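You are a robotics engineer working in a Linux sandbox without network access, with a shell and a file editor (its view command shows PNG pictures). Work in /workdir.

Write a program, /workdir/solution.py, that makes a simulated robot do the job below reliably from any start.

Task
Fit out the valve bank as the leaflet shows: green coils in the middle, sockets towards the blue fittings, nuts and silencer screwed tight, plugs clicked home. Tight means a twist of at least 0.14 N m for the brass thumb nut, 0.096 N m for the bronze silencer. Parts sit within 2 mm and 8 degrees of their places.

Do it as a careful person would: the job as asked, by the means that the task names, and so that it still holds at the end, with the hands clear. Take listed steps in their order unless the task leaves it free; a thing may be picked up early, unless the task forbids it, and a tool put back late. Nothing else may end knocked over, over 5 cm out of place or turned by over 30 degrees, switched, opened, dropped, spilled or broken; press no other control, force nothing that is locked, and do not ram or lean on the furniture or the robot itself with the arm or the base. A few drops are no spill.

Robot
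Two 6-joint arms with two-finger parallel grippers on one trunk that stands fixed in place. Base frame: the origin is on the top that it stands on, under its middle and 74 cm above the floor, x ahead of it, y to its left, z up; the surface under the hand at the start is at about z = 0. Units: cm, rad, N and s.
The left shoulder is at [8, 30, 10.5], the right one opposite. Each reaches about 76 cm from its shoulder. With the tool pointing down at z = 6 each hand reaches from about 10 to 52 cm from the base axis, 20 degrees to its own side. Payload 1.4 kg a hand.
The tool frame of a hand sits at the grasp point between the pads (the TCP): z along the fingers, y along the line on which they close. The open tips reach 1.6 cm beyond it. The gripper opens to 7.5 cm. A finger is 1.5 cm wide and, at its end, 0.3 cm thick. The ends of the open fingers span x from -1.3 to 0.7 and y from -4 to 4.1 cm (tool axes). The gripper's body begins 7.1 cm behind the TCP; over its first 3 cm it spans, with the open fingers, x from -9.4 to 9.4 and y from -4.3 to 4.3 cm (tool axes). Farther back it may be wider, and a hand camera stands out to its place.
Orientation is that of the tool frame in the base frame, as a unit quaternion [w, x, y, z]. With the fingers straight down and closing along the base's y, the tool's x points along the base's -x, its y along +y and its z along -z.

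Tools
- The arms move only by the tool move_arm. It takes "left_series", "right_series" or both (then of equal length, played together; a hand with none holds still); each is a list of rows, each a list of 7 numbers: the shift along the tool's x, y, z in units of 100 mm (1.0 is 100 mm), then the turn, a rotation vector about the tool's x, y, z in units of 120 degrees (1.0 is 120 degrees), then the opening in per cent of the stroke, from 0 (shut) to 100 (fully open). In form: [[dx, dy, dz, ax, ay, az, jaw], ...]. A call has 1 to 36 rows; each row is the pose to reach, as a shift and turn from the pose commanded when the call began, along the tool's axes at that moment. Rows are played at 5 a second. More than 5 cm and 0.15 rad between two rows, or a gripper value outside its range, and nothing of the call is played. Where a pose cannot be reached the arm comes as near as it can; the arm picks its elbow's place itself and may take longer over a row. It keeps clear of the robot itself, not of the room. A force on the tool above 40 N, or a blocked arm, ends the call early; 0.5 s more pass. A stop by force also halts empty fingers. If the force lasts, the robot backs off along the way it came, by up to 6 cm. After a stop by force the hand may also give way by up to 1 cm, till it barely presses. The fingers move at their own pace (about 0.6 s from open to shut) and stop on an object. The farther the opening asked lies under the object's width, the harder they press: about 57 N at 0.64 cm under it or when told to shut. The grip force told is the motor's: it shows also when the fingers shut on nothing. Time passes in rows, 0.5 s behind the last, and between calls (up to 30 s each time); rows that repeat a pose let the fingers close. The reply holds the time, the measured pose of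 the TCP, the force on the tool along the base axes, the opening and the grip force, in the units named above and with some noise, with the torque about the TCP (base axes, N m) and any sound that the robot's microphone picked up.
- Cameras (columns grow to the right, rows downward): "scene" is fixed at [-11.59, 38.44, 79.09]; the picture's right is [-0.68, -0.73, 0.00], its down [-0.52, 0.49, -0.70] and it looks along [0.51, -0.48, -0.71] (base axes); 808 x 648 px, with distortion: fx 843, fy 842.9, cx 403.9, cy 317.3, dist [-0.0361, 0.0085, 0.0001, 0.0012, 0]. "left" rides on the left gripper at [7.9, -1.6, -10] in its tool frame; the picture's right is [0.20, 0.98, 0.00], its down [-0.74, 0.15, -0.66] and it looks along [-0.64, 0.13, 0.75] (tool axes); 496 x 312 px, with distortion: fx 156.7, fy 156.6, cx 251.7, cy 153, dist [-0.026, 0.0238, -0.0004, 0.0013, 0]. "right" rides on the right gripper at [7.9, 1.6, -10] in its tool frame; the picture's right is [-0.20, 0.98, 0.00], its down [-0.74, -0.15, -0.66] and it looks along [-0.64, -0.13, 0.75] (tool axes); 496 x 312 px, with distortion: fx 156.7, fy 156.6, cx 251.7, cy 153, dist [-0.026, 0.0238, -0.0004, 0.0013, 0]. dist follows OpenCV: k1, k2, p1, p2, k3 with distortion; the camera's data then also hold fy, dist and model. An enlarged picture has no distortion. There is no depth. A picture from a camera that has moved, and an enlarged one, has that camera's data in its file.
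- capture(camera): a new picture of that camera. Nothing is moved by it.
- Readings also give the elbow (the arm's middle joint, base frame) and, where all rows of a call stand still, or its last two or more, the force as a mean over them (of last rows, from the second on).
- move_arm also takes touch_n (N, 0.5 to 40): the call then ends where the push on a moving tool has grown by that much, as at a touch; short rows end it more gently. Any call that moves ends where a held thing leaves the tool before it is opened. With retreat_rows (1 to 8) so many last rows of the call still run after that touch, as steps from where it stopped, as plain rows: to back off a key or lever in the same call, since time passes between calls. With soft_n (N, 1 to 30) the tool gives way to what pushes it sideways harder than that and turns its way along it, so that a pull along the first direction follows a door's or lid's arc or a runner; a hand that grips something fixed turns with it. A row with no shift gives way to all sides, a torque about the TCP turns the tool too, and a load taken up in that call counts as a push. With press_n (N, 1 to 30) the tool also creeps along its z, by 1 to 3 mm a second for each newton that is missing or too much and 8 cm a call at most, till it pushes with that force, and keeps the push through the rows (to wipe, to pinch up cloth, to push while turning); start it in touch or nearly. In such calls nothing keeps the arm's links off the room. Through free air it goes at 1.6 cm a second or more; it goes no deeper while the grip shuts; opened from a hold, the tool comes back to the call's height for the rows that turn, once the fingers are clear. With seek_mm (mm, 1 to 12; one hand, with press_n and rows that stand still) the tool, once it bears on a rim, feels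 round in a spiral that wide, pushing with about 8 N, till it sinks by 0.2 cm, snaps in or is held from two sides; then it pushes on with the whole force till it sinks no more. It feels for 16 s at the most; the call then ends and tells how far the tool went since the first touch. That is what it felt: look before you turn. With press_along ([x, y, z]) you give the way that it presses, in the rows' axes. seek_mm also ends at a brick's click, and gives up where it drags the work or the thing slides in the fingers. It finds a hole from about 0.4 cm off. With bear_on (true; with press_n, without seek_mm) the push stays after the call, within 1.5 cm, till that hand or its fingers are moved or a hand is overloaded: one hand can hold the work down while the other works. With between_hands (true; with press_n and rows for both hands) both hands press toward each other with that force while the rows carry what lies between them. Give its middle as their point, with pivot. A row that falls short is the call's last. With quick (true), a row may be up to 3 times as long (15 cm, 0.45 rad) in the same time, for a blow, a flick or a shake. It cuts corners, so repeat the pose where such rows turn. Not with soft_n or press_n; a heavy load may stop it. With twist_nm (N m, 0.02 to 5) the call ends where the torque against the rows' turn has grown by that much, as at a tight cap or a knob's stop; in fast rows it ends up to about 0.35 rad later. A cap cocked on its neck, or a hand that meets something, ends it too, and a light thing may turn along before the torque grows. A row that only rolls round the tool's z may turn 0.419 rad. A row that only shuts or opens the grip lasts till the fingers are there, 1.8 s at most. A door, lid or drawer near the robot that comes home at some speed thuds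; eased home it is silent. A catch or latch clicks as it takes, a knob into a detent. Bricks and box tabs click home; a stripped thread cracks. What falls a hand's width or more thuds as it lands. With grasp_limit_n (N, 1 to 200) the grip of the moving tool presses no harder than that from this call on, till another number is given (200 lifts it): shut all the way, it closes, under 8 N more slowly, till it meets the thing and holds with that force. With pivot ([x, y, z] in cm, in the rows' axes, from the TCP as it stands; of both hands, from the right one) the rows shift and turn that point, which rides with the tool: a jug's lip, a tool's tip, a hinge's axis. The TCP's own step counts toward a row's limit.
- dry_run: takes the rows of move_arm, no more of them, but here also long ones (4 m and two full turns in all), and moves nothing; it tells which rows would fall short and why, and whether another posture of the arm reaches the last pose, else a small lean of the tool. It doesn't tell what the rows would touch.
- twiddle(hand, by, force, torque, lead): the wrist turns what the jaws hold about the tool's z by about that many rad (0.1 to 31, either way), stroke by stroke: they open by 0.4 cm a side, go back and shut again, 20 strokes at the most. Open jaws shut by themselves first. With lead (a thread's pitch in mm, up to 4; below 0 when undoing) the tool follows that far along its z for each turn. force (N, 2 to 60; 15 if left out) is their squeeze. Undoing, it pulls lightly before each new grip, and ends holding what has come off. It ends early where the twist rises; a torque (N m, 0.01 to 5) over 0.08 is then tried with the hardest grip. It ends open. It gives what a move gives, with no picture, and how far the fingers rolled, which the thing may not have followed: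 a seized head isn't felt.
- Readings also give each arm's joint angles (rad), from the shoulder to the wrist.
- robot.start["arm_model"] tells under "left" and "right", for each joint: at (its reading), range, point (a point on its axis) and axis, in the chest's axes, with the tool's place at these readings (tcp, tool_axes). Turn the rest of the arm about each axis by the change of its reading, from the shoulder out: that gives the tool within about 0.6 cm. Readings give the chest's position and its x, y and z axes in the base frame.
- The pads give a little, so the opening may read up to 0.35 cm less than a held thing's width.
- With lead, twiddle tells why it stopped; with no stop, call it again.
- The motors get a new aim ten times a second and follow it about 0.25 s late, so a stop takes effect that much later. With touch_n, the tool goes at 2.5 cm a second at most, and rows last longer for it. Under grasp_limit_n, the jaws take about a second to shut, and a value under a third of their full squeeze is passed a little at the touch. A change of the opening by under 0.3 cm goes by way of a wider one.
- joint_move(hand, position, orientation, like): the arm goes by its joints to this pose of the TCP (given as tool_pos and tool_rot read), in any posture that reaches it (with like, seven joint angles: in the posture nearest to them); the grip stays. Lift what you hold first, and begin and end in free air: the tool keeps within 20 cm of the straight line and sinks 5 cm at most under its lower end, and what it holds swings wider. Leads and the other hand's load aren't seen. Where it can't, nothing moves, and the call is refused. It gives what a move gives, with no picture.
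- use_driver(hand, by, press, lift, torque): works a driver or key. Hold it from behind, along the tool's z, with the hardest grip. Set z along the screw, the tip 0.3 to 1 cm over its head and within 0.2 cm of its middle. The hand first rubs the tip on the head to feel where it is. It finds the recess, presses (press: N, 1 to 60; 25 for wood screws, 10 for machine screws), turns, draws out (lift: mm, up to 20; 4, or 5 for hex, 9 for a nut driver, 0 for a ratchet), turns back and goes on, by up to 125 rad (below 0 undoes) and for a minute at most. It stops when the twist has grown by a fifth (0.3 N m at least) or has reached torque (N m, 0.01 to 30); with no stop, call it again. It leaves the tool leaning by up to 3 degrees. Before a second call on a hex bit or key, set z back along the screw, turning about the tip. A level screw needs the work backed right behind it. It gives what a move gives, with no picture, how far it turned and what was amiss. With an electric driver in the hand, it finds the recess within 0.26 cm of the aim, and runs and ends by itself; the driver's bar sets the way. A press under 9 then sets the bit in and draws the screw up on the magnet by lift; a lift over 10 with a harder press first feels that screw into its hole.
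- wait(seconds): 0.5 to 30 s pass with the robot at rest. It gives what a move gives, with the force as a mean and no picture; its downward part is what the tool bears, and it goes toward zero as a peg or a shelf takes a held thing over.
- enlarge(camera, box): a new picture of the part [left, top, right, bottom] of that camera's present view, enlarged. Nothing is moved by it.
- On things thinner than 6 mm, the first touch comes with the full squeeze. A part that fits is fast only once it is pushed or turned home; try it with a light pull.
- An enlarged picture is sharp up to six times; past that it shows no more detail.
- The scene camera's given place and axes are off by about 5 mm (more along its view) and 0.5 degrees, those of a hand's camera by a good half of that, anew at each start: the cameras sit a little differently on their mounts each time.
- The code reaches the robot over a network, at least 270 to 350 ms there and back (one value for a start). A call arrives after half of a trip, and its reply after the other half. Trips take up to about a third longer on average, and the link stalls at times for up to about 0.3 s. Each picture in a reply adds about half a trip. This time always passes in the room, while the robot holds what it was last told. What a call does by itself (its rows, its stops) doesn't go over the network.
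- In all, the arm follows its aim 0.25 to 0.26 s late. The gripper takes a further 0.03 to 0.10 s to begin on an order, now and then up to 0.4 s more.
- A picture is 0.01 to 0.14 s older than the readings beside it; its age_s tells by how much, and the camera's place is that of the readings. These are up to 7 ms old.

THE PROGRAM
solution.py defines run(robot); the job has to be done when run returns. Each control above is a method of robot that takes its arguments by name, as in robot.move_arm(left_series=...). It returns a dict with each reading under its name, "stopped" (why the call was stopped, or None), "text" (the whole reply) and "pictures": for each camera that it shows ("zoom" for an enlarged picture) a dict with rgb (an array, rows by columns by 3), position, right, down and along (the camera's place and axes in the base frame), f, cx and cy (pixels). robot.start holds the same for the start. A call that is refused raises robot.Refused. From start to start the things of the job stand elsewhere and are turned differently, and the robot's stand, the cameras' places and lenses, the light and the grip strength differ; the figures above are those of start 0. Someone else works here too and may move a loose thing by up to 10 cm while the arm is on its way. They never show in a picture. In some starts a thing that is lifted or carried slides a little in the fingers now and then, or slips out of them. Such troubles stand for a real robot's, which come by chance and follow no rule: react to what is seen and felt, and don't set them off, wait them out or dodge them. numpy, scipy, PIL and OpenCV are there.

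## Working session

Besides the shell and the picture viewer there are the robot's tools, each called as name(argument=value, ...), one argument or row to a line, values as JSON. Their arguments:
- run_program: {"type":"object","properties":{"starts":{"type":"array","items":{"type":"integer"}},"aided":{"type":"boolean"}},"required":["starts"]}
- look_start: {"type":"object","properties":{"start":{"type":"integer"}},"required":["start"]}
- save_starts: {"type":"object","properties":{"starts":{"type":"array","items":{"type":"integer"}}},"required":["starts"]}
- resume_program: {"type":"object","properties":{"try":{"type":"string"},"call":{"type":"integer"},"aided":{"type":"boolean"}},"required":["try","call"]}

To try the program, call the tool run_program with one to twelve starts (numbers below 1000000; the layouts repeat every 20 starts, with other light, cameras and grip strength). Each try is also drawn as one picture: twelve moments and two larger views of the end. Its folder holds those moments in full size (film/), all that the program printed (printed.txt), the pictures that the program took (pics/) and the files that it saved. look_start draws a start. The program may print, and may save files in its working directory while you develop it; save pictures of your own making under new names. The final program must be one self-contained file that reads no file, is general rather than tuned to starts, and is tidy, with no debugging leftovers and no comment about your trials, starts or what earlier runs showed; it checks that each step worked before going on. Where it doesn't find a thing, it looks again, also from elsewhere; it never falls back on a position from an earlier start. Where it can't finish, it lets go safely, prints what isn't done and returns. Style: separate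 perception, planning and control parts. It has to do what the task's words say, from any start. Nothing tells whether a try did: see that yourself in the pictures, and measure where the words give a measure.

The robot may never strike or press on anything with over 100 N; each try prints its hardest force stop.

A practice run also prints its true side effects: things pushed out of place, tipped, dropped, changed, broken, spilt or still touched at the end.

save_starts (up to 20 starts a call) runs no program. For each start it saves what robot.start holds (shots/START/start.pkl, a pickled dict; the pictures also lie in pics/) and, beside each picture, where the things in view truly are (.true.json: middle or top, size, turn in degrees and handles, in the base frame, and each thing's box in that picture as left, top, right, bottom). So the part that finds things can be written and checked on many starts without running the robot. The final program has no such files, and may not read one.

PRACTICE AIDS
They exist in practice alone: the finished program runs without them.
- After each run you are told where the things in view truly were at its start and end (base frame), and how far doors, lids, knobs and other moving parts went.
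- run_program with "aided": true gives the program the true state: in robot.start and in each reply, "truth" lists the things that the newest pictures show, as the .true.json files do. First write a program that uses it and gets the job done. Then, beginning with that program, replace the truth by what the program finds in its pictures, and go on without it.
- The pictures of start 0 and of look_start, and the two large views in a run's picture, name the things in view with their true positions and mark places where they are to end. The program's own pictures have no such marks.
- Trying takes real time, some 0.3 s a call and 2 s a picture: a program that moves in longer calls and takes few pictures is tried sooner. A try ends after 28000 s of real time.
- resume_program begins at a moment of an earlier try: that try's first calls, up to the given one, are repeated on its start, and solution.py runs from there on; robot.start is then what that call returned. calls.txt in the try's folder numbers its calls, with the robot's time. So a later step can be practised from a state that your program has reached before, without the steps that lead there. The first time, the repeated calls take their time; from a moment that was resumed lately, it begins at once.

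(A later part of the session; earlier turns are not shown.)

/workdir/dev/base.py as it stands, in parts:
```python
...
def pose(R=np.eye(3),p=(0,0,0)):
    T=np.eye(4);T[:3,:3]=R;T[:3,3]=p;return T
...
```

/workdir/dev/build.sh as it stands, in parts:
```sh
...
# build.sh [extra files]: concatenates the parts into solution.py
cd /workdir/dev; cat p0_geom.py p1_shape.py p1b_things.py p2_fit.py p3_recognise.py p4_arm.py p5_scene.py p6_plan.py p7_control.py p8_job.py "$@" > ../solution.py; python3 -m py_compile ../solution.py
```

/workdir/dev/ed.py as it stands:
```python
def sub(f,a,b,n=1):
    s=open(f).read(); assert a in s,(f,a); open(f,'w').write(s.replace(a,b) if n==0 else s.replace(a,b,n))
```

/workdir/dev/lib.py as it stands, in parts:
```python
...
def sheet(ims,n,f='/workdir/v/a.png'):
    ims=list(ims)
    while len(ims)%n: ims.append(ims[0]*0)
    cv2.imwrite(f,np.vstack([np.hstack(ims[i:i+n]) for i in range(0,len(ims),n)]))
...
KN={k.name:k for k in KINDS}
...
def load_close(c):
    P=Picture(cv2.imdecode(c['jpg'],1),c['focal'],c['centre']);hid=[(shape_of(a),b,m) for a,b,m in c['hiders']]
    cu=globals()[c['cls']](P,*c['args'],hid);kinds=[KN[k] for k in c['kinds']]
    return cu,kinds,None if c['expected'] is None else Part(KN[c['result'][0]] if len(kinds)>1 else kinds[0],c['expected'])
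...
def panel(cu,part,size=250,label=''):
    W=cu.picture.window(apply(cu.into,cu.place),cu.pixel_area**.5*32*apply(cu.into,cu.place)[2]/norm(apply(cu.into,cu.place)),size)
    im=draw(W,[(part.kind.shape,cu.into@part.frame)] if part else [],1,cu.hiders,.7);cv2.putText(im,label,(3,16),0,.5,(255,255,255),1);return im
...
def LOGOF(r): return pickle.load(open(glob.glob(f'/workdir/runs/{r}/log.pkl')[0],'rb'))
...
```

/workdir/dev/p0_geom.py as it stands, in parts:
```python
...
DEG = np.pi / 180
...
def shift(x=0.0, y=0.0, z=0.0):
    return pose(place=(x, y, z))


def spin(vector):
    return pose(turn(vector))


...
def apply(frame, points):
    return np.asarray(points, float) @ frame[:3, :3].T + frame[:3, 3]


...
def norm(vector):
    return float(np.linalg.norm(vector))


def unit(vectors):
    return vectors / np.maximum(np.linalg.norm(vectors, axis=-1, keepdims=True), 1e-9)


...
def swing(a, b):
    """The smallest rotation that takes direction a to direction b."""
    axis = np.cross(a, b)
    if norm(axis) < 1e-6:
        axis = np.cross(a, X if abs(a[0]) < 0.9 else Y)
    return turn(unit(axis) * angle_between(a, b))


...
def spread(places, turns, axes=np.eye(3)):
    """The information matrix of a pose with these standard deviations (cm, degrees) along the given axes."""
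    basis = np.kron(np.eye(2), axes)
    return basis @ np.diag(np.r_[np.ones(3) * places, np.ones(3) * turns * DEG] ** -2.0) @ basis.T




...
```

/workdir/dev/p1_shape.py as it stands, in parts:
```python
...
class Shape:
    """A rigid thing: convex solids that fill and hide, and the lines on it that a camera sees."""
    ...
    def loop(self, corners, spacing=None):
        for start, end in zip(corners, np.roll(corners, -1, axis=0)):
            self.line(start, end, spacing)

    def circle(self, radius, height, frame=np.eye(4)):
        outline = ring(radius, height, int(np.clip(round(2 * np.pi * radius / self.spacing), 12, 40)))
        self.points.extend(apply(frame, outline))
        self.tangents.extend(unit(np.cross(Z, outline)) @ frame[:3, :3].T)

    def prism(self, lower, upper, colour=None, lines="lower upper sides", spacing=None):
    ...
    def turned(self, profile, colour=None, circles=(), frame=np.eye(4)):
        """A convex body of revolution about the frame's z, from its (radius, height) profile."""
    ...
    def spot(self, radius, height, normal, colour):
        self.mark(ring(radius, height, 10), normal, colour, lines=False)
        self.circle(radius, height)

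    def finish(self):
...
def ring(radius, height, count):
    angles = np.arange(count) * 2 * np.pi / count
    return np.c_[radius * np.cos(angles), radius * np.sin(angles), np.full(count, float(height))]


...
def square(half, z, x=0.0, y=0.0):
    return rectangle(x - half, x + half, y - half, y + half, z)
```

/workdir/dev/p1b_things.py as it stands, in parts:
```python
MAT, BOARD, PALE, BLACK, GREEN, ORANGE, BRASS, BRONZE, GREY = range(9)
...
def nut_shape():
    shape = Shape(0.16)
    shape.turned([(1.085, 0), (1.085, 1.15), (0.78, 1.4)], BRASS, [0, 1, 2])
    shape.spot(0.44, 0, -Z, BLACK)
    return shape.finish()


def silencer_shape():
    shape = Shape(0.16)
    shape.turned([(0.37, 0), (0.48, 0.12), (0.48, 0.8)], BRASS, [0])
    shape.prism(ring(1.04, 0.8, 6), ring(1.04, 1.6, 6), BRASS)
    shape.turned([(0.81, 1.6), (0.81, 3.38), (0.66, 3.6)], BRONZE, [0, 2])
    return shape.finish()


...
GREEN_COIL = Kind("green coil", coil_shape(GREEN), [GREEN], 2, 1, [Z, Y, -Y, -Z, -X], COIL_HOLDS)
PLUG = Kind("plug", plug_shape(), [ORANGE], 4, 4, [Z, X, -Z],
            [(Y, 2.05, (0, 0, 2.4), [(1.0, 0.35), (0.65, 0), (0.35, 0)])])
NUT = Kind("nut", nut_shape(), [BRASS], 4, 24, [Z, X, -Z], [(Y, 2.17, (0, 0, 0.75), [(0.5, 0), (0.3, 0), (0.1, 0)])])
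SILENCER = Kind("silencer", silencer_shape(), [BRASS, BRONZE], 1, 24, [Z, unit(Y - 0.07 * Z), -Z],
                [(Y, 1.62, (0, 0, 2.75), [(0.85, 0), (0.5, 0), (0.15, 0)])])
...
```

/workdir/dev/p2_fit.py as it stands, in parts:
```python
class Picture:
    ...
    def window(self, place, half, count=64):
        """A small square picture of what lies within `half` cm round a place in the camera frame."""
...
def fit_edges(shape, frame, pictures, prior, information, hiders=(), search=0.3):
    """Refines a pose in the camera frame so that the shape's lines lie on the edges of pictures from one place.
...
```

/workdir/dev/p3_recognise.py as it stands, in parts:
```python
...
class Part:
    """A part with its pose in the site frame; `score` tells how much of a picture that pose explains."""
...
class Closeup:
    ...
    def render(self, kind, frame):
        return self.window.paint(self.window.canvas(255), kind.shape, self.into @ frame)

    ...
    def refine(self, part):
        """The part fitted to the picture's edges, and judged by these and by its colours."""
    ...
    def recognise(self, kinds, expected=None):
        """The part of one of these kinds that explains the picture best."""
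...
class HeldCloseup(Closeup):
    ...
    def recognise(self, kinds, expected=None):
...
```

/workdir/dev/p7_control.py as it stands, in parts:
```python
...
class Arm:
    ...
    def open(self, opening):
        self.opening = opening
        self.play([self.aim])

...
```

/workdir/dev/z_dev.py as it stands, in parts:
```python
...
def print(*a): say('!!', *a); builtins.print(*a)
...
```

```bash
cd /workdir/dev; cat t8.py; cat > t11.py <<'E'
from lib import *
ims=[]
for r in sys.argv[1:]:
    L=LOGOF(r)
    for i,c in enumerate(L['close']):
        if not c['result'][2] and (c['cls']!='Closeup' or c['expected'] is not None):
            cu,kinds,exp=load_close(c); p=cu.recognise(kinds,exp)
            print(len(ims),r[4:],i,c['call'],c['cls'],p.kind.name,p.sure,np.array(p.note)); ims.append(panel(cu,p,200,'%d'%len(ims)))
sheet(ims,8)
E
python3 t11.py 022_start5 022_start8 022_start9 022_start12
```

```text
from lib import *
ims=[]
for r,i in (('009_start8',14),('009_start9',14),('009_start9',15),('009_start9',1),('009_start14',16),('009_start14',28)):
    c=LOGOF(r)['close'][i];cu,ks,ex=load_close(c);res=Part(KN[c['result'][0]],c['result'][1])
    ims+=[panel(cu,None),panel(cu,res),classes(cu)]
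    if ex: e=cu.refine(ex);print(r,i,e.score,np.array(e.note))
    e=cu.refine(res);print(r,i,'res',e.score,np.array(e.note))
sheet(ims,6)
0 start5 90 712 HeldCloseup plug True [0.44 0.61 0.98 0.  ]
1 start5 96 747 HeldCloseup plug False [0.41 0.57 0.97 0.  ]
2 start5 103 792 HeldCloseup plug True [0.38 0.71 0.95 0.  ]
3 start5 111 833 HeldCloseup plug False [0.2  0.56 0.91 0.01]
4 start5 112 836 HeldCloseup plug False [0.23 0.59 0.88 0.  ]
5 start5 115 862 HeldCloseup plug False [0.05 0.63 0.96 0.  ]
6 start5 116 865 HeldCloseup plug False [0.15 0.61 0.97 0.  ]
7 start5 118 884 Closeup plug False [-0.05  0.62  0.98  0.  ]
8 start5 133 963 Closeup silencer False [0.41 0.57 1.   0.  ]
9 start5 137 980 HeldCloseup silencer False [0.43 0.4  0.86 0.08]
10 start5 138 983 HeldCloseup silencer False [0.47 0.46 0.87 0.04]
11 start8 74 516 SeatCloseup nut False [-0.66  0.13  0.93  0.  ]
12 start8 85 635 Closeup nut False [0.62 0.48 0.54 0.  ]
13 start8 90 688 Closeup nut False [0.43 0.52 1.   0.01]
14 start8 96 718 HeldCloseup nut False [0.61 0.44 0.99 0.01]
15 start8 97 721 HeldCloseup nut False [0.54 0.37 0.99 0.1 ]
16 start8 100 742 HeldCloseup nut False [0.45 0.51 0.98 0.  ]
17 start8 101 745 HeldCloseup nut False [0.12 0.51 0.99 0.06]
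18 start8 106 781 HeldCloseup nut False [0.54 0.5  0.98 0.07]
19 start8 107 784 HeldCloseup nut False [0.55 0.5  0.98 0.01]
20 start8 111 808 HeldCloseup nut False [0.53 0.49 0.98 0.07]
21 start8 114 824 HeldCloseup nut False [0.5  0.5  0.98 0.06]
22 start8 115 827 HeldCloseup nut False [0.55 0.5  0.98 0.01]
23 start8 121 866 HeldCloseup nut False [0.55 0.5  0.98 0.06]
24 start8 122 869 HeldCloseup nut False [0.52 0.5  0.98 0.  ]
25 start8 126 893 HeldCloseup nut False [0.14 0.52 0.98 0.09]
26 start8 127 896 HeldCloseup nut False [0.14 0.51 0.98 0.2 ]
27 start8 131 923 HeldCloseup nut False [0.21 0.51 0.98 0.06]
28 start8 132 926 HeldCloseup nut False [0.12 0.53 0.98 0.19]
29 start8 136 951 HeldCloseup nut False [0.1  0.51 0.98 0.06]
30 start8 137 954 HeldCloseup nut False [0.17 0.69 0.98 0.2 ]
31 start9 32 142 Closeup black coil False [0.84 0.76 1.   0.48]
32 start9 44 209 HeldCloseup nut False [0.41 0.58 1.   0.1 ]
33 start9 47 230 HeldCloseup nut False [0.23 0.64 0.98 0.02]
34 start9 48 233 HeldCloseup nut False [0.31 0.73 0.98 0.  ]
35 start9 74 452 HeldCloseup nut False [0.39 0.51 1.   0.08]
36 start9 80 494 HeldCloseup nut False [0.44 0.57 0.99 0.1 ]
37 start9 87 541 HeldCloseup nut False [0.35 0.45 0.99 0.09]
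38 start9 94 588 HeldCloseup nut False [0.44 0.56 1.   0.09]
39 start9 106 672 HeldCloseup nut False [0.39 0.59 0.99 0.08]
40 start9 126 865 HeldCloseup nut False [0.11 0.71 0.98 0.  ]
41 start9 127 868 HeldCloseup nut False [0.07 0.67 0.98 0.01]
42 start9 133 925 SeatCloseup nut False [-0.55  0.21  0.97  0.18]
43 start9 148 1008 HeldCloseup nut False [0.42 0.55 0.99 0.08]
44 start9 164 1158 Closeup nut False [0.83 0.35 0.99 0.33]
45 start9 168 1178 Closeup nut False [0.85 0.22 0.98 0.3 ]
46 start9 184 1404 Closeup nut True [0.87 0.7  0.69 0.05]
47 start9 189 1434 Closeup nut False [0.8  0.35 0.98 0.05]
48 start9 196 1462 Closeup nut False [0.77 0.32 0.98 0.11]
49 start12 32 146 SeatCloseup green coil False [0.25 0.7  1.   0.  ]
50 start12 50 244 HeldCloseup nut False [0.37 0.64 0.99 0.08]
51 start12 56 285 HeldCloseup nut False [0.36 0.58 0.99 0.09]
52 start12 62 327 HeldCloseup nut False [0.31 0.61 0.99 0.06]
53 start12 74 411 HeldCloseup nut False [0.31 0.69 0.97 0.03]
54 start12 92 537 HeldCloseup nut False [0.35 0.58 0.99 0.1 ]
```

View /workdir/v/a.png

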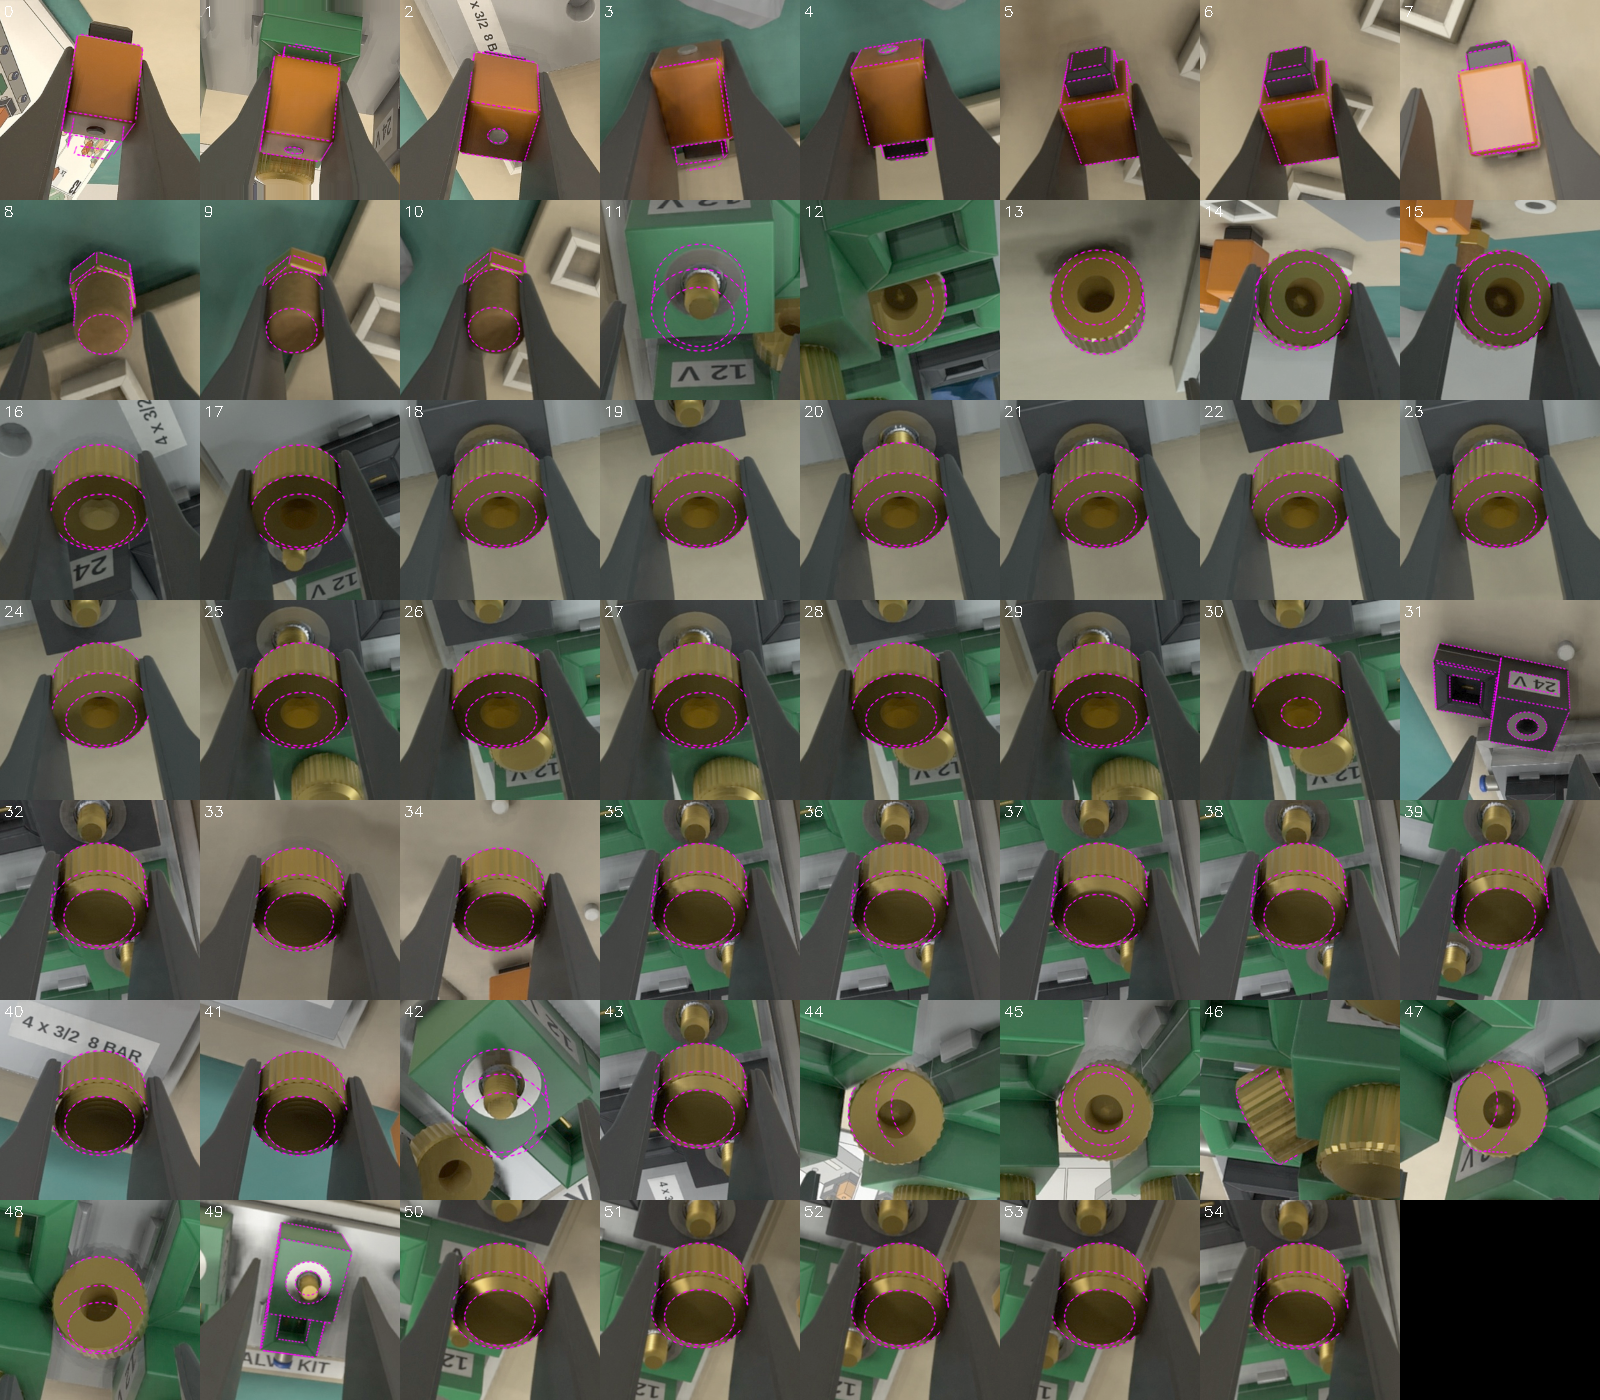

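```bash
cd /workdir/dev; grep -h "# fast" ../runs/022_*/log.txt | awk '{print $6}' | sort -n | tr '\n' ' '; cat > t12.py <<'E'
from lib import *
ims=[]
for r,i in (('022_start12',50),('022_start8',107),('022_start8',90),('022_start5',137),('022_start5',133),('022_start9',47)):
    c=LOGOF(r)['close'][i]; cu,kinds,exp=load_close(c); p=Part(KN[c['result'][0]],c['result'][1]); cu.pixel_area*=.55
    ims+=[panel(cu,None,480),panel(cu,p,480)]
sheet(ims[:8]+ims[8:12],4)
print([t for t in c['truth'] if 'nut' in t['name'] or 'silencer' in t['name']][-2:])
E
python3 t12.py
```

```text
0.01 0.02 0.02 0.03 0.04 0.04 0.06 0.07 0.07 0.07 0.07 0.08 0.23 0.42 0.50 0.51 0.52 0.54 0.54 0.54 0.55 0.55 0.55 0.56 0.56 0.56 0.57 0.57 0.58 0.58 0.58 0.59 0.59 0.59 0.59 0.59 0.60 0.60 0.60 0.60 0.61 0.62 0.62 0.63 0.63 0.64 0.65 0.65 0.66 0.66 0.66 0.66 0.67 0.67 0.67 0.67 0.67 0.68 0.69 0.69 0.69 0.69 0.69 0.70 0.70 0.70 0.70 0.70 0.71 0.71 0.71 0.71 0.72 0.72 0.72 0.72 0.73 0.73 0.74 0.74 0.74 0.75 0.75 0.75 0.76 0.77 0.77 0.77 0.78 0.78 0.79 0.79 0.80 0.80 0.81 0.82 0.82 0.84 [{'name': 'brass thumb nut', 'centre': [38.5, 0.7, 4.7], 'size': [2.2, 2.2, 1.4], 'yaw': 92.0, 'tilt': 1, 'foot_top_z': [3.9, 5.4]}, {'name': 'bronze silencer', 'centre': [39.9, -20.2, 3.3], 'size': [1.8, 2.1, 3.6], 'yaw': -136.0, 'tilt': 0, 'foot_top_z': [1.5, 5.1]}]
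```

View /workdir/v/a.png

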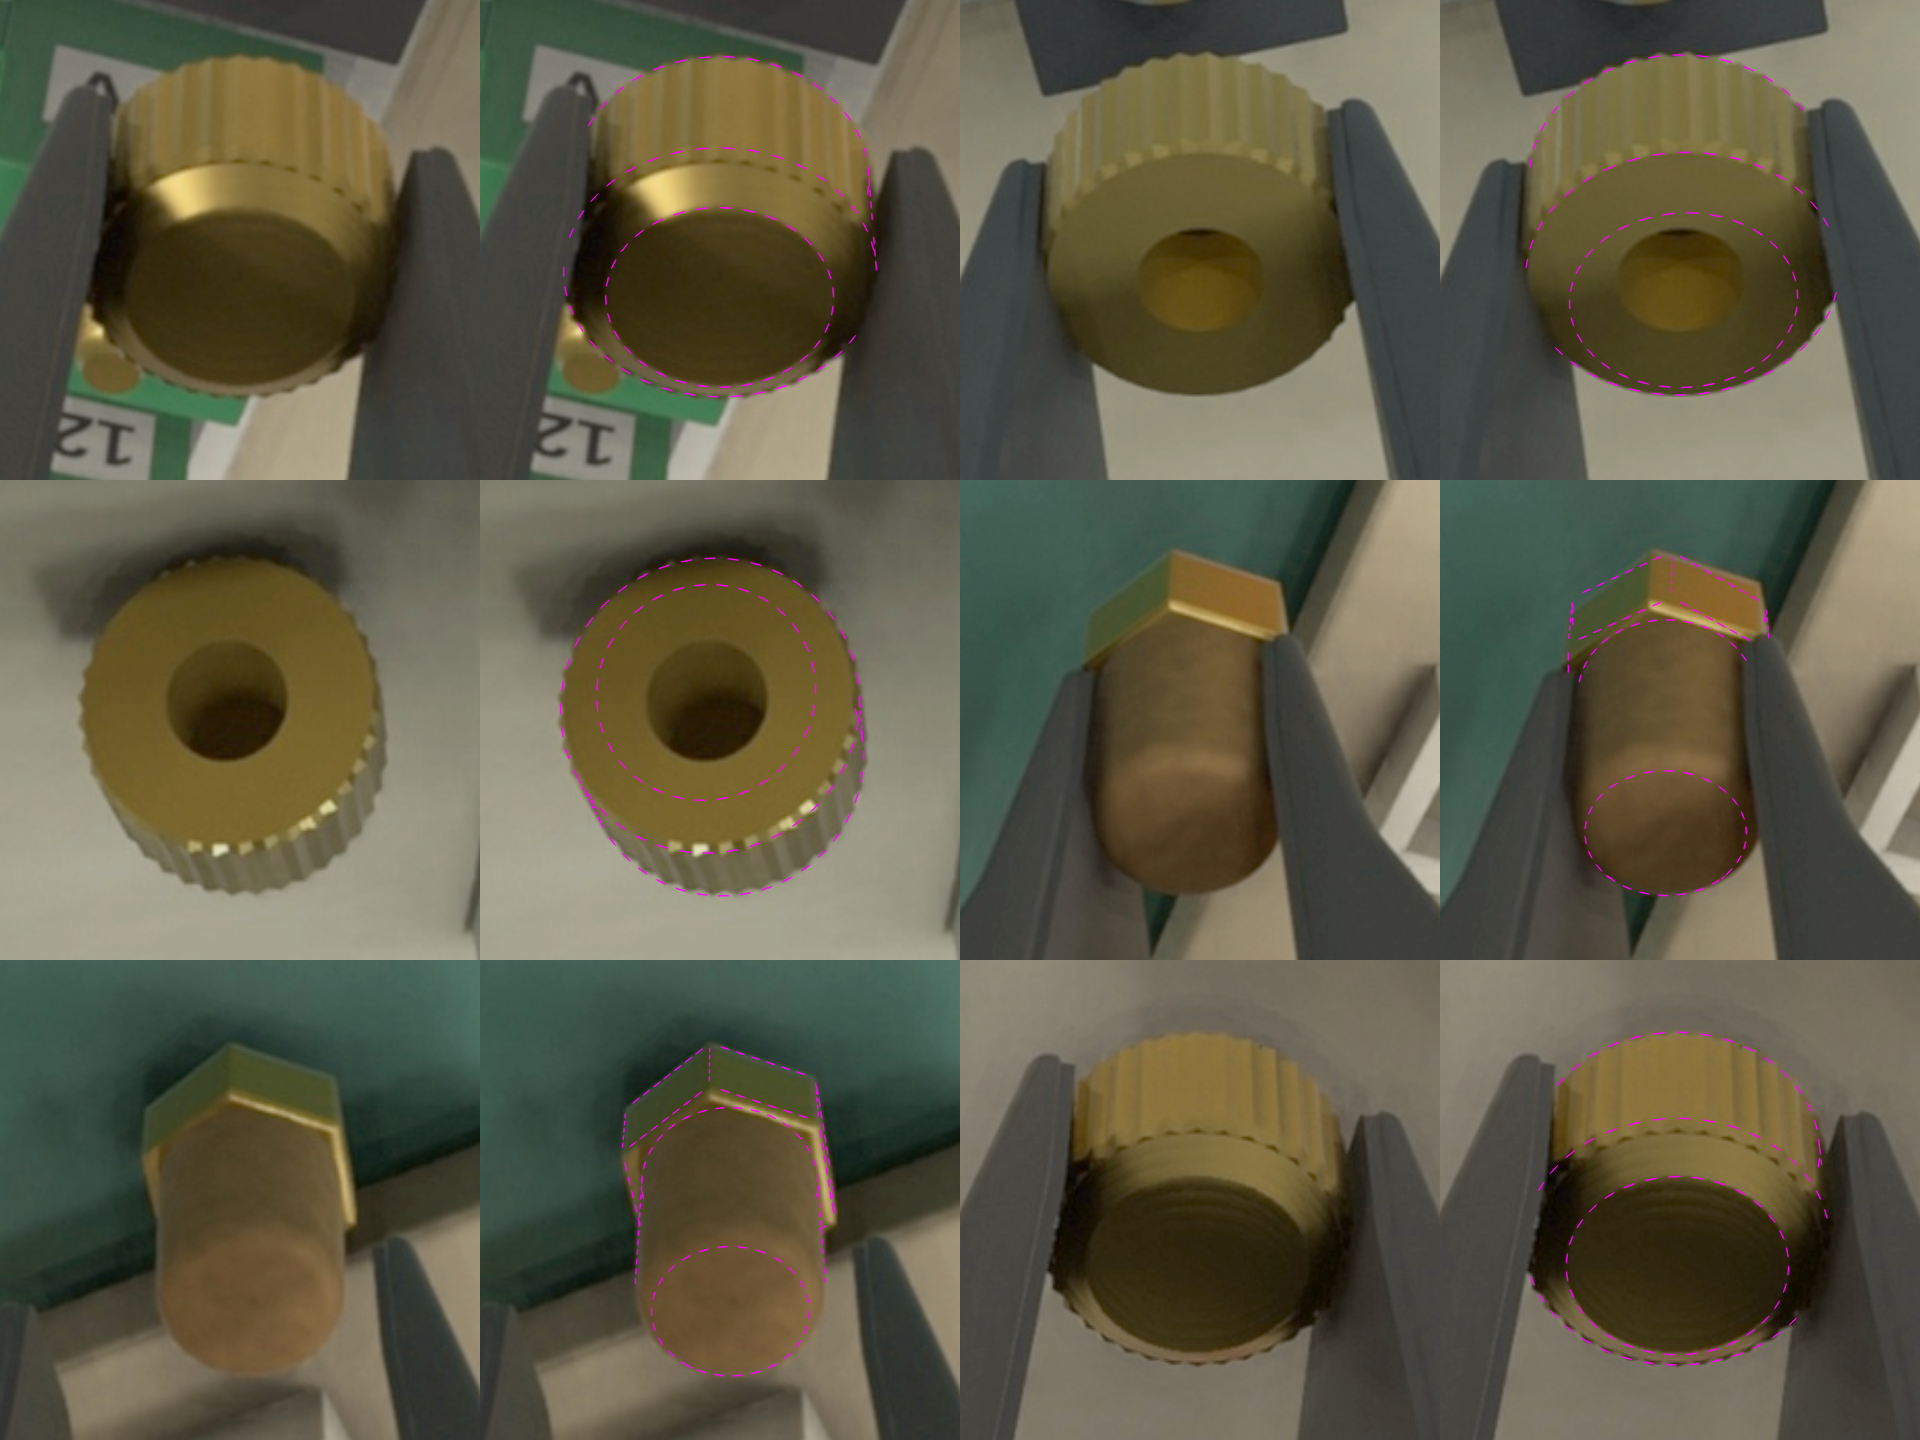

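```bash
cd /workdir/dev; cat > t13.py <<'E'
from lib import *
import re
def data(runs,name):
    out=[]
    for r in runs:
        L=LOGOF(r); lines=open(f'/workdir/runs/{r}/log.txt').read().split('\n')
        for a,b in zip(lines,lines[1:]):
            w=a.split()
            if len(w)>5 and w[2]=='HeldCloseup' and name in a and 'err [' in b and ('height' in b or 'picked' in b):
                c=L['close'][int(w[3])]; e=np.array(re.search(r'err \[(.*?)\]',b).group(1).split(),float)
                T=[m for m in L['marks'] if m[0]<=c['call']][-1][5]
                if norm(e)<.6 and c['result'][3]>.55-.2*(name=='silencer'): cu,k,ex=load_close(c); out.append((cu,shift(*(-T[:3,:3].T@e))@c['result'][1],r))
    return out
def ev(shape,D,tight=True):
    s=[];b=[]
    for cu,F,_ in D:
        st=cu.into@F; ray=unit(apply(st,shape.middle)); info=spread(.3,(2,10,2),cu.into[:3,:3]); info[:3,:3]+=tight*np.outer(ray,ray)/.004**2
        f=fit_edges(shape,st,[cu.picture],st,info,cu.hiders,.15); s.append(f.support); b.append((apply(f.frame,shape.middle)-apply(st,shape.middle))@ray)
    return np.mean(s),np.mean(b),np.std(b)
def nut(p):
    s=Shape(.16); s.turned([(p[0],p[1]),(p[0],p[2]-.05)],BRASS,[0]); s.turned([(p[3],p[2]),(p[4],p[5])],BRASS,[0,1]); return s.finish()
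def search(make,p,D,steps=(.02,.01)):
    best=ev(make(p),D)[0]
    for st in steps:
        for _ in range(2):
            for i in range(len(p)):
                for sg in (1,-1):
                    while True:
                        q=p.copy(); q[i]+=sg*st; v=ev(make(q),D)[0]
                        if v<=best: break
                        best,p=v,q
        print(p.round(3),best,ev(make(p),D,False),flush=True)
    return p
if __name__=='__main__':
    np.set_printoptions(precision=3)
    R=['022_start5','022_start8','022_start9','022_start12']
    D=data(R,'nut'); print(len(D)); D=D[::5]
    print(ev(NUT.shape,D),ev(NUT.shape,D,False))
    search(nut,np.array([1.06,.04,1.17,1.03,.76,1.4]),D)
    for n,k in (('plug',PLUG),('coil',None),('silencer',SILENCER)):
        D=data(R,n)
        if k: print(n,len(D),ev(k.shape,D),ev(k.shape,D,False))
        else: print(n,len(D),ev(GREEN_COIL.shape,D),ev(GREEN_COIL.shape,D,False))
E
time python3 t13.py
```

```text
139
(np.float64(0.5484785990515244), np.float64(0.01601184151591808), np.float64(0.010478054313879924)) (np.float64(0.6541597061709661), np.float64(0.239476296923798), np.float64(0.056111843773575296))
[1.08 0.06 1.23 0.99 0.76 1.38] 0.7670825832181815 (np.float64(0.7735332522800494), np.float64(-0.015416500523306727), np.float64(0.03567710342666108))
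[1.08 0.06 1.23 0.99 0.76 1.38] 0.7670825832181815 (np.float64(0.7735332522800494), np.float64(-0.015416500523306727), np.float64(0.03567710342666108))
plug 24 (np.float64(0.6244550953099429), np.float64(0.0008030534658068584), np.float64(0.013406506299230344)) (np.float64(0.6723150918366386), np.float64(0.02608485951883247), np.float64(0.16446142397858543))
coil 69 (np.float64(0.688060208910812), np.float64(-0.00228315088589223), np.float64(0.005598954998542209)) (np.float64(0.7116134404277006), np.float64(-0.05812269983956253), np.float64(0.04650643304072234))
silencer 3 (np.float64(0.639664753329717), np.float64(0.00889468176764826), np.float64(0.005194028895073605)) (np.float64(0.640958919160131), np.float64(-0.019737528324748916), np.float64(0.025359920522861523))
real	0m25.291s
user	0m24.485s
sys	0m0.469s
```

```bash
cd /workdir/dev; cat > t14.py <<'E'
from t13 import *
np.set_printoptions(precision=3)
R=['022_start5','022_start8','022_start9','022_start12']
def nut(c,hole=.42):
    s=Shape(.16); s.turned([(1.03,0),(1.08,.06),(1.08,1.15),(.99,1.23),(.76,1.38)],BRASS,c); s.spot(hole,0,-Z,BRASS); return s.finish()
D=data(R,'nut')[::5]
L=LOGOF('022_start8')
for c in ([1,3,4],[1,2,3,4],[0,1,2,3,4]):
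    sh=nut(c); NUT.shape=sh; print(c,ev(sh,D,False))
    out=[]
    for i in (90,96,100,101,106,107,126,137):
        cu,k,ex=load_close(L['close'][i]); m=ex.middle; F=ex.frame@spin(X*np.pi); F[:3,3]+=m-apply(F,sh.middle); a,b=cu.refine(ex),cu.refine(Part(NUT,F)); out+=['%.2f/%.2f %.1f/%.1f'%(a.support,b.support,a.score,b.score)]
    print(out)
def plug(p):
    s=Shape(.16); s.prism(square(p[0],p[1]),square(p[0],p[2]),ORANGE,'sides'); s.loop(square(p[3],p[2])); s.loop(square(p[4],p[1]))
    s.prism(square(p[5],p[6]),square(p[5],.8),BLACK,"lower sides"); s.prism(square(p[7],0),square(p[5],p[6]),BLACK,"lower"); s.turned([(p[8],p[2]),(p[8],3.4)],PALE,[1]); return s.finish()
search(plug,np.array([1.01,.8,3.3,1.01,1.01,.735,.23,.52,.28]),data(R,'plug'))
def sil(p):
    s=Shape(.16); s.turned([(0.37, 0), (0.48, 0.12), (0.48, 0.8)], BRASS, [0]); s.prism(ring(p[0],p[1],6),ring(p[0],p[2],6),BRASS); s.turned([(p[3],1.6),(p[3],p[4]),(p[5],3.6)],BRONZE,[0,2]); return s.finish()
search(sil,np.array([1.04,.8,1.6,.81,3.38,.66]),data(R,'silencer'))
E
time python3 t14.py
```

```text
[1, 3, 4] (np.float64(0.7735400101884943), np.float64(-0.015478428423206089), np.float64(0.035861630664825686))
['0.41/0.74 2.2/3.2', '0.38/0.60 2.4/3.0', '0.42/0.57 2.3/2.8', '0.42/0.51 0.9/1.0', '0.47/0.63 2.9/3.2', '0.47/0.57 2.9/3.0', '0.43/0.53 0.9/1.1', '0.47/0.60 1.4/1.6']
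[1, 2, 3, 4] (np.float64(0.7026034254578118), np.float64(0.023546748920147954), np.float64(0.04970681662191043))
['0.41/0.72 2.3/3.5', '0.31/0.46 2.3/3.0', '0.47/0.63 2.8/3.1', '0.45/0.58 1.1/1.4', '0.44/0.60 3.0/3.3', '0.42/0.59 2.8/3.3', '0.45/0.61 1.1/1.5', '0.42/0.56 1.3/1.6']
[0, 1, 2, 3, 4] (np.float64(0.6858943295929365), np.float64(-0.010934396870331623), np.float64(0.052919712181751156))
['0.40/0.69 2.3/4.0', '0.30/0.48 2.3/3.2', '0.49/0.64 3.0/3.6', '0.46/0.66 1.3/2.2', '0.45/0.66 3.1/4.1', '0.45/0.69 3.0/4.2', '0.45/0.68 1.3/2.4', '0.47/0.71 1.7/2.8']
[1.11  0.86  3.28  1.03  1.01  0.715 0.19  0.54  0.3  ] 0.7236083815658012 (np.float64(0.7245981769117246), np.float64(0.09227407619070636), np.float64(0.18500992263654653))
[1.12  0.86  3.28  1.03  1.01  0.725 0.2   0.54  0.3  ] 0.7256707617091317 (np.float64(0.7219007773273521), np.float64(0.0850602929547138), np.float64(0.17994567623294389))
[1.04 0.76 1.64 0.81 3.4  0.66] 0.674934242701226 (np.float64(0.6737282744432376), np.float64(-0.02167482253117663), np.float64(0.03598879920742077))
[1.04 0.77 1.63 0.81 3.42 0.67] 0.6997584194072693 (np.float64(0.6987132260232999), np.float64(0.02604015848624072), np.float64(0.008328070686605793))
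real	0m29.474s
user	0m28.468s
sys	0m0.640s
```

```bash
cd /workdir/dev; python3 - <<'E'
from ed import sub
sub('p1b_things.py','''    shape.turned([(1.085, 0), (1.085, 1.15), (0.78, 1.4)], BRASS, [0, 1, 2])
    shape.spot(0.44, 0, -Z, BLACK)
''','''    shape.turned([(1.03, 0), (1.08, 0.06), (1.08, 1.15), (0.99, 1.23), (0.76, 1.38)], BRASS, [0, 1, 3, 4])
    shape.circle(0.42, 0)
''')
sub('p1b_things.py','ring(1.04, 0.8, 6), ring(1.04, 1.6, 6)','ring(1.04, 0.78, 6), ring(1.04, 1.62, 6)')
sub('p1b_things.py','[(0.81, 1.6), (0.81, 3.38), (0.66, 3.6)]','[(0.8, 1.62), (0.8, 3.42), (0.67, 3.6)]')
E
cat > t15.py <<'E'
from t13 import *
R=['022_start5','022_start8','022_start9','022_start12']
D=data(R,'nut')[::2]; out=[]
for cu,F,r in D:
    F0=pose(swing(F[:3,2],-Z)@F[:3,:3],F[:3,3]); p=cu.refine(Part(NUT,F0)); up=p.frame[:3,2]
    G=F0@spin(X*np.pi); G[:3,3]+=apply(F0,NUT.shape.middle)-apply(G,NUT.shape.middle); q=cu.refine(Part(NUT,G))
    out.append([*(p.middle-apply(F,NUT.shape.middle)),up[0]/DEG,up[1]/DEG,p.support,p.score-q.score,F[0,2]/DEG])
out=np.array(out); print(out.mean(0),out.std(0),np.sort(out[:,6])[:12])
# colours
px={m:[] for m in (BRASS,BRONZE,ORANGE,GREEN,BLACK)}
for r in R:
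    for c in LOGOF(r)['close']:
        if c['result'][3]>.58:
            cu,k,ex=load_close(c); im=cu.render(KN[c['result'][0]],c['result'][1]); w=c['args'][1]
            red,green,blue=np.moveaxis(np.log((cu.window.rgb+4.)/(w+4)),-1,0); f=np.dstack([red-green,blue-green,(red+green+blue)/3])
            for m in px:
                k=(cv2.erode(np.uint8((im==m)&cu.clear),np.ones((3,3)))>0)
                px[m].append(np.c_[f[k],cu.gains[m][k]][::3])
for m,v in px.items():
    v=np.vstack(v); bad=np.float32(v[v[:,3]<0,:3]); print(m,len(v),'bad %.2f'%(len(bad)/len(v)))
    _,lab,c=cv2.kmeans(bad*np.float32([4,2,1]),4,None,(3,30,.01),3,cv2.KMEANS_PP_CENTERS)
    for i in range(4): b=bad[lab[:,0]==i]; print('   %.3f'%(len(b)/len(v)),b.mean(0),b.std(0))
E
python3 t15.py
```

```text
[ 0.02  0.02 -0.05  1.58 -0.05  0.74  1.27  1.67] [0.04 0.04 0.05 0.98 0.28 0.03 0.26 1.35] [0.65 0.75 0.77 0.78 0.81 0.88 0.9  0.92 0.93 0.95 0.96 0.98]
6 56484 bad 0.06
   0.011 [ 0.29 -1.25 -1.55] [0.03 0.17 0.25]
   0.003 [-0.15 -0.26 -1.18] [0.18 0.26 0.71]
   0.009 [ 0.22 -0.38 -2.81] [0.08 0.19 0.27]
   0.035 [ 0.19 -0.8  -2.27] [0.04 0.11 0.17]
7 1277 bad 0.02
   0.010 [ 0.07 -0.3  -1.56] [0.02 0.06 0.07]
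   0.005 [ 0.24 -0.44 -2.11] [0.05 0.08 0.08]
   0.002 [ 0.26 -0.62 -1.18] [0.   0.03 0.02]
   0.001 [ 0.05 -0.2  -0.94] [0. 0. 0.]
5 11097 bad 0.07
   0.015 [ 0.62 -1.39 -1.8 ] [0.05 0.2  0.18]
   0.029 [ 0.2   0.01 -0.3 ] [0.04 0.06 0.36]
   0.012 [ 0.32 -0.25 -1.37] [0.09 0.1  0.34]
   0.019 [ 0.6  -0.7  -2.13] [0.07 0.2  0.18]
4 13971 bad 0.03
   0.003 [-0.33 -0.08 -1.77] [0.06 0.08 0.39]
   0.012 [-0.44 -0.05 -0.59] [0.03 0.02 0.25]
   0.010 [-0.17 -0.27 -1.01] [0.07 0.09 0.21]
   0.001 [-0.49 -0.1  -3.29] [0.13 0.09 0.27]
3 14128 bad 0.05
   0.009 [-1.12 -0.49 -2.27] [0.16 0.11 0.34]
   0.010 [-0.03  0.03 -0.35] [0.09 0.18 0.36]
   0.022 [ 0.12 -0.43 -1.13] [0.07 0.21 0.6 ]
   0.007 [-0.51 -0.14 -2.09] [0.19 0.25 0.77]
```

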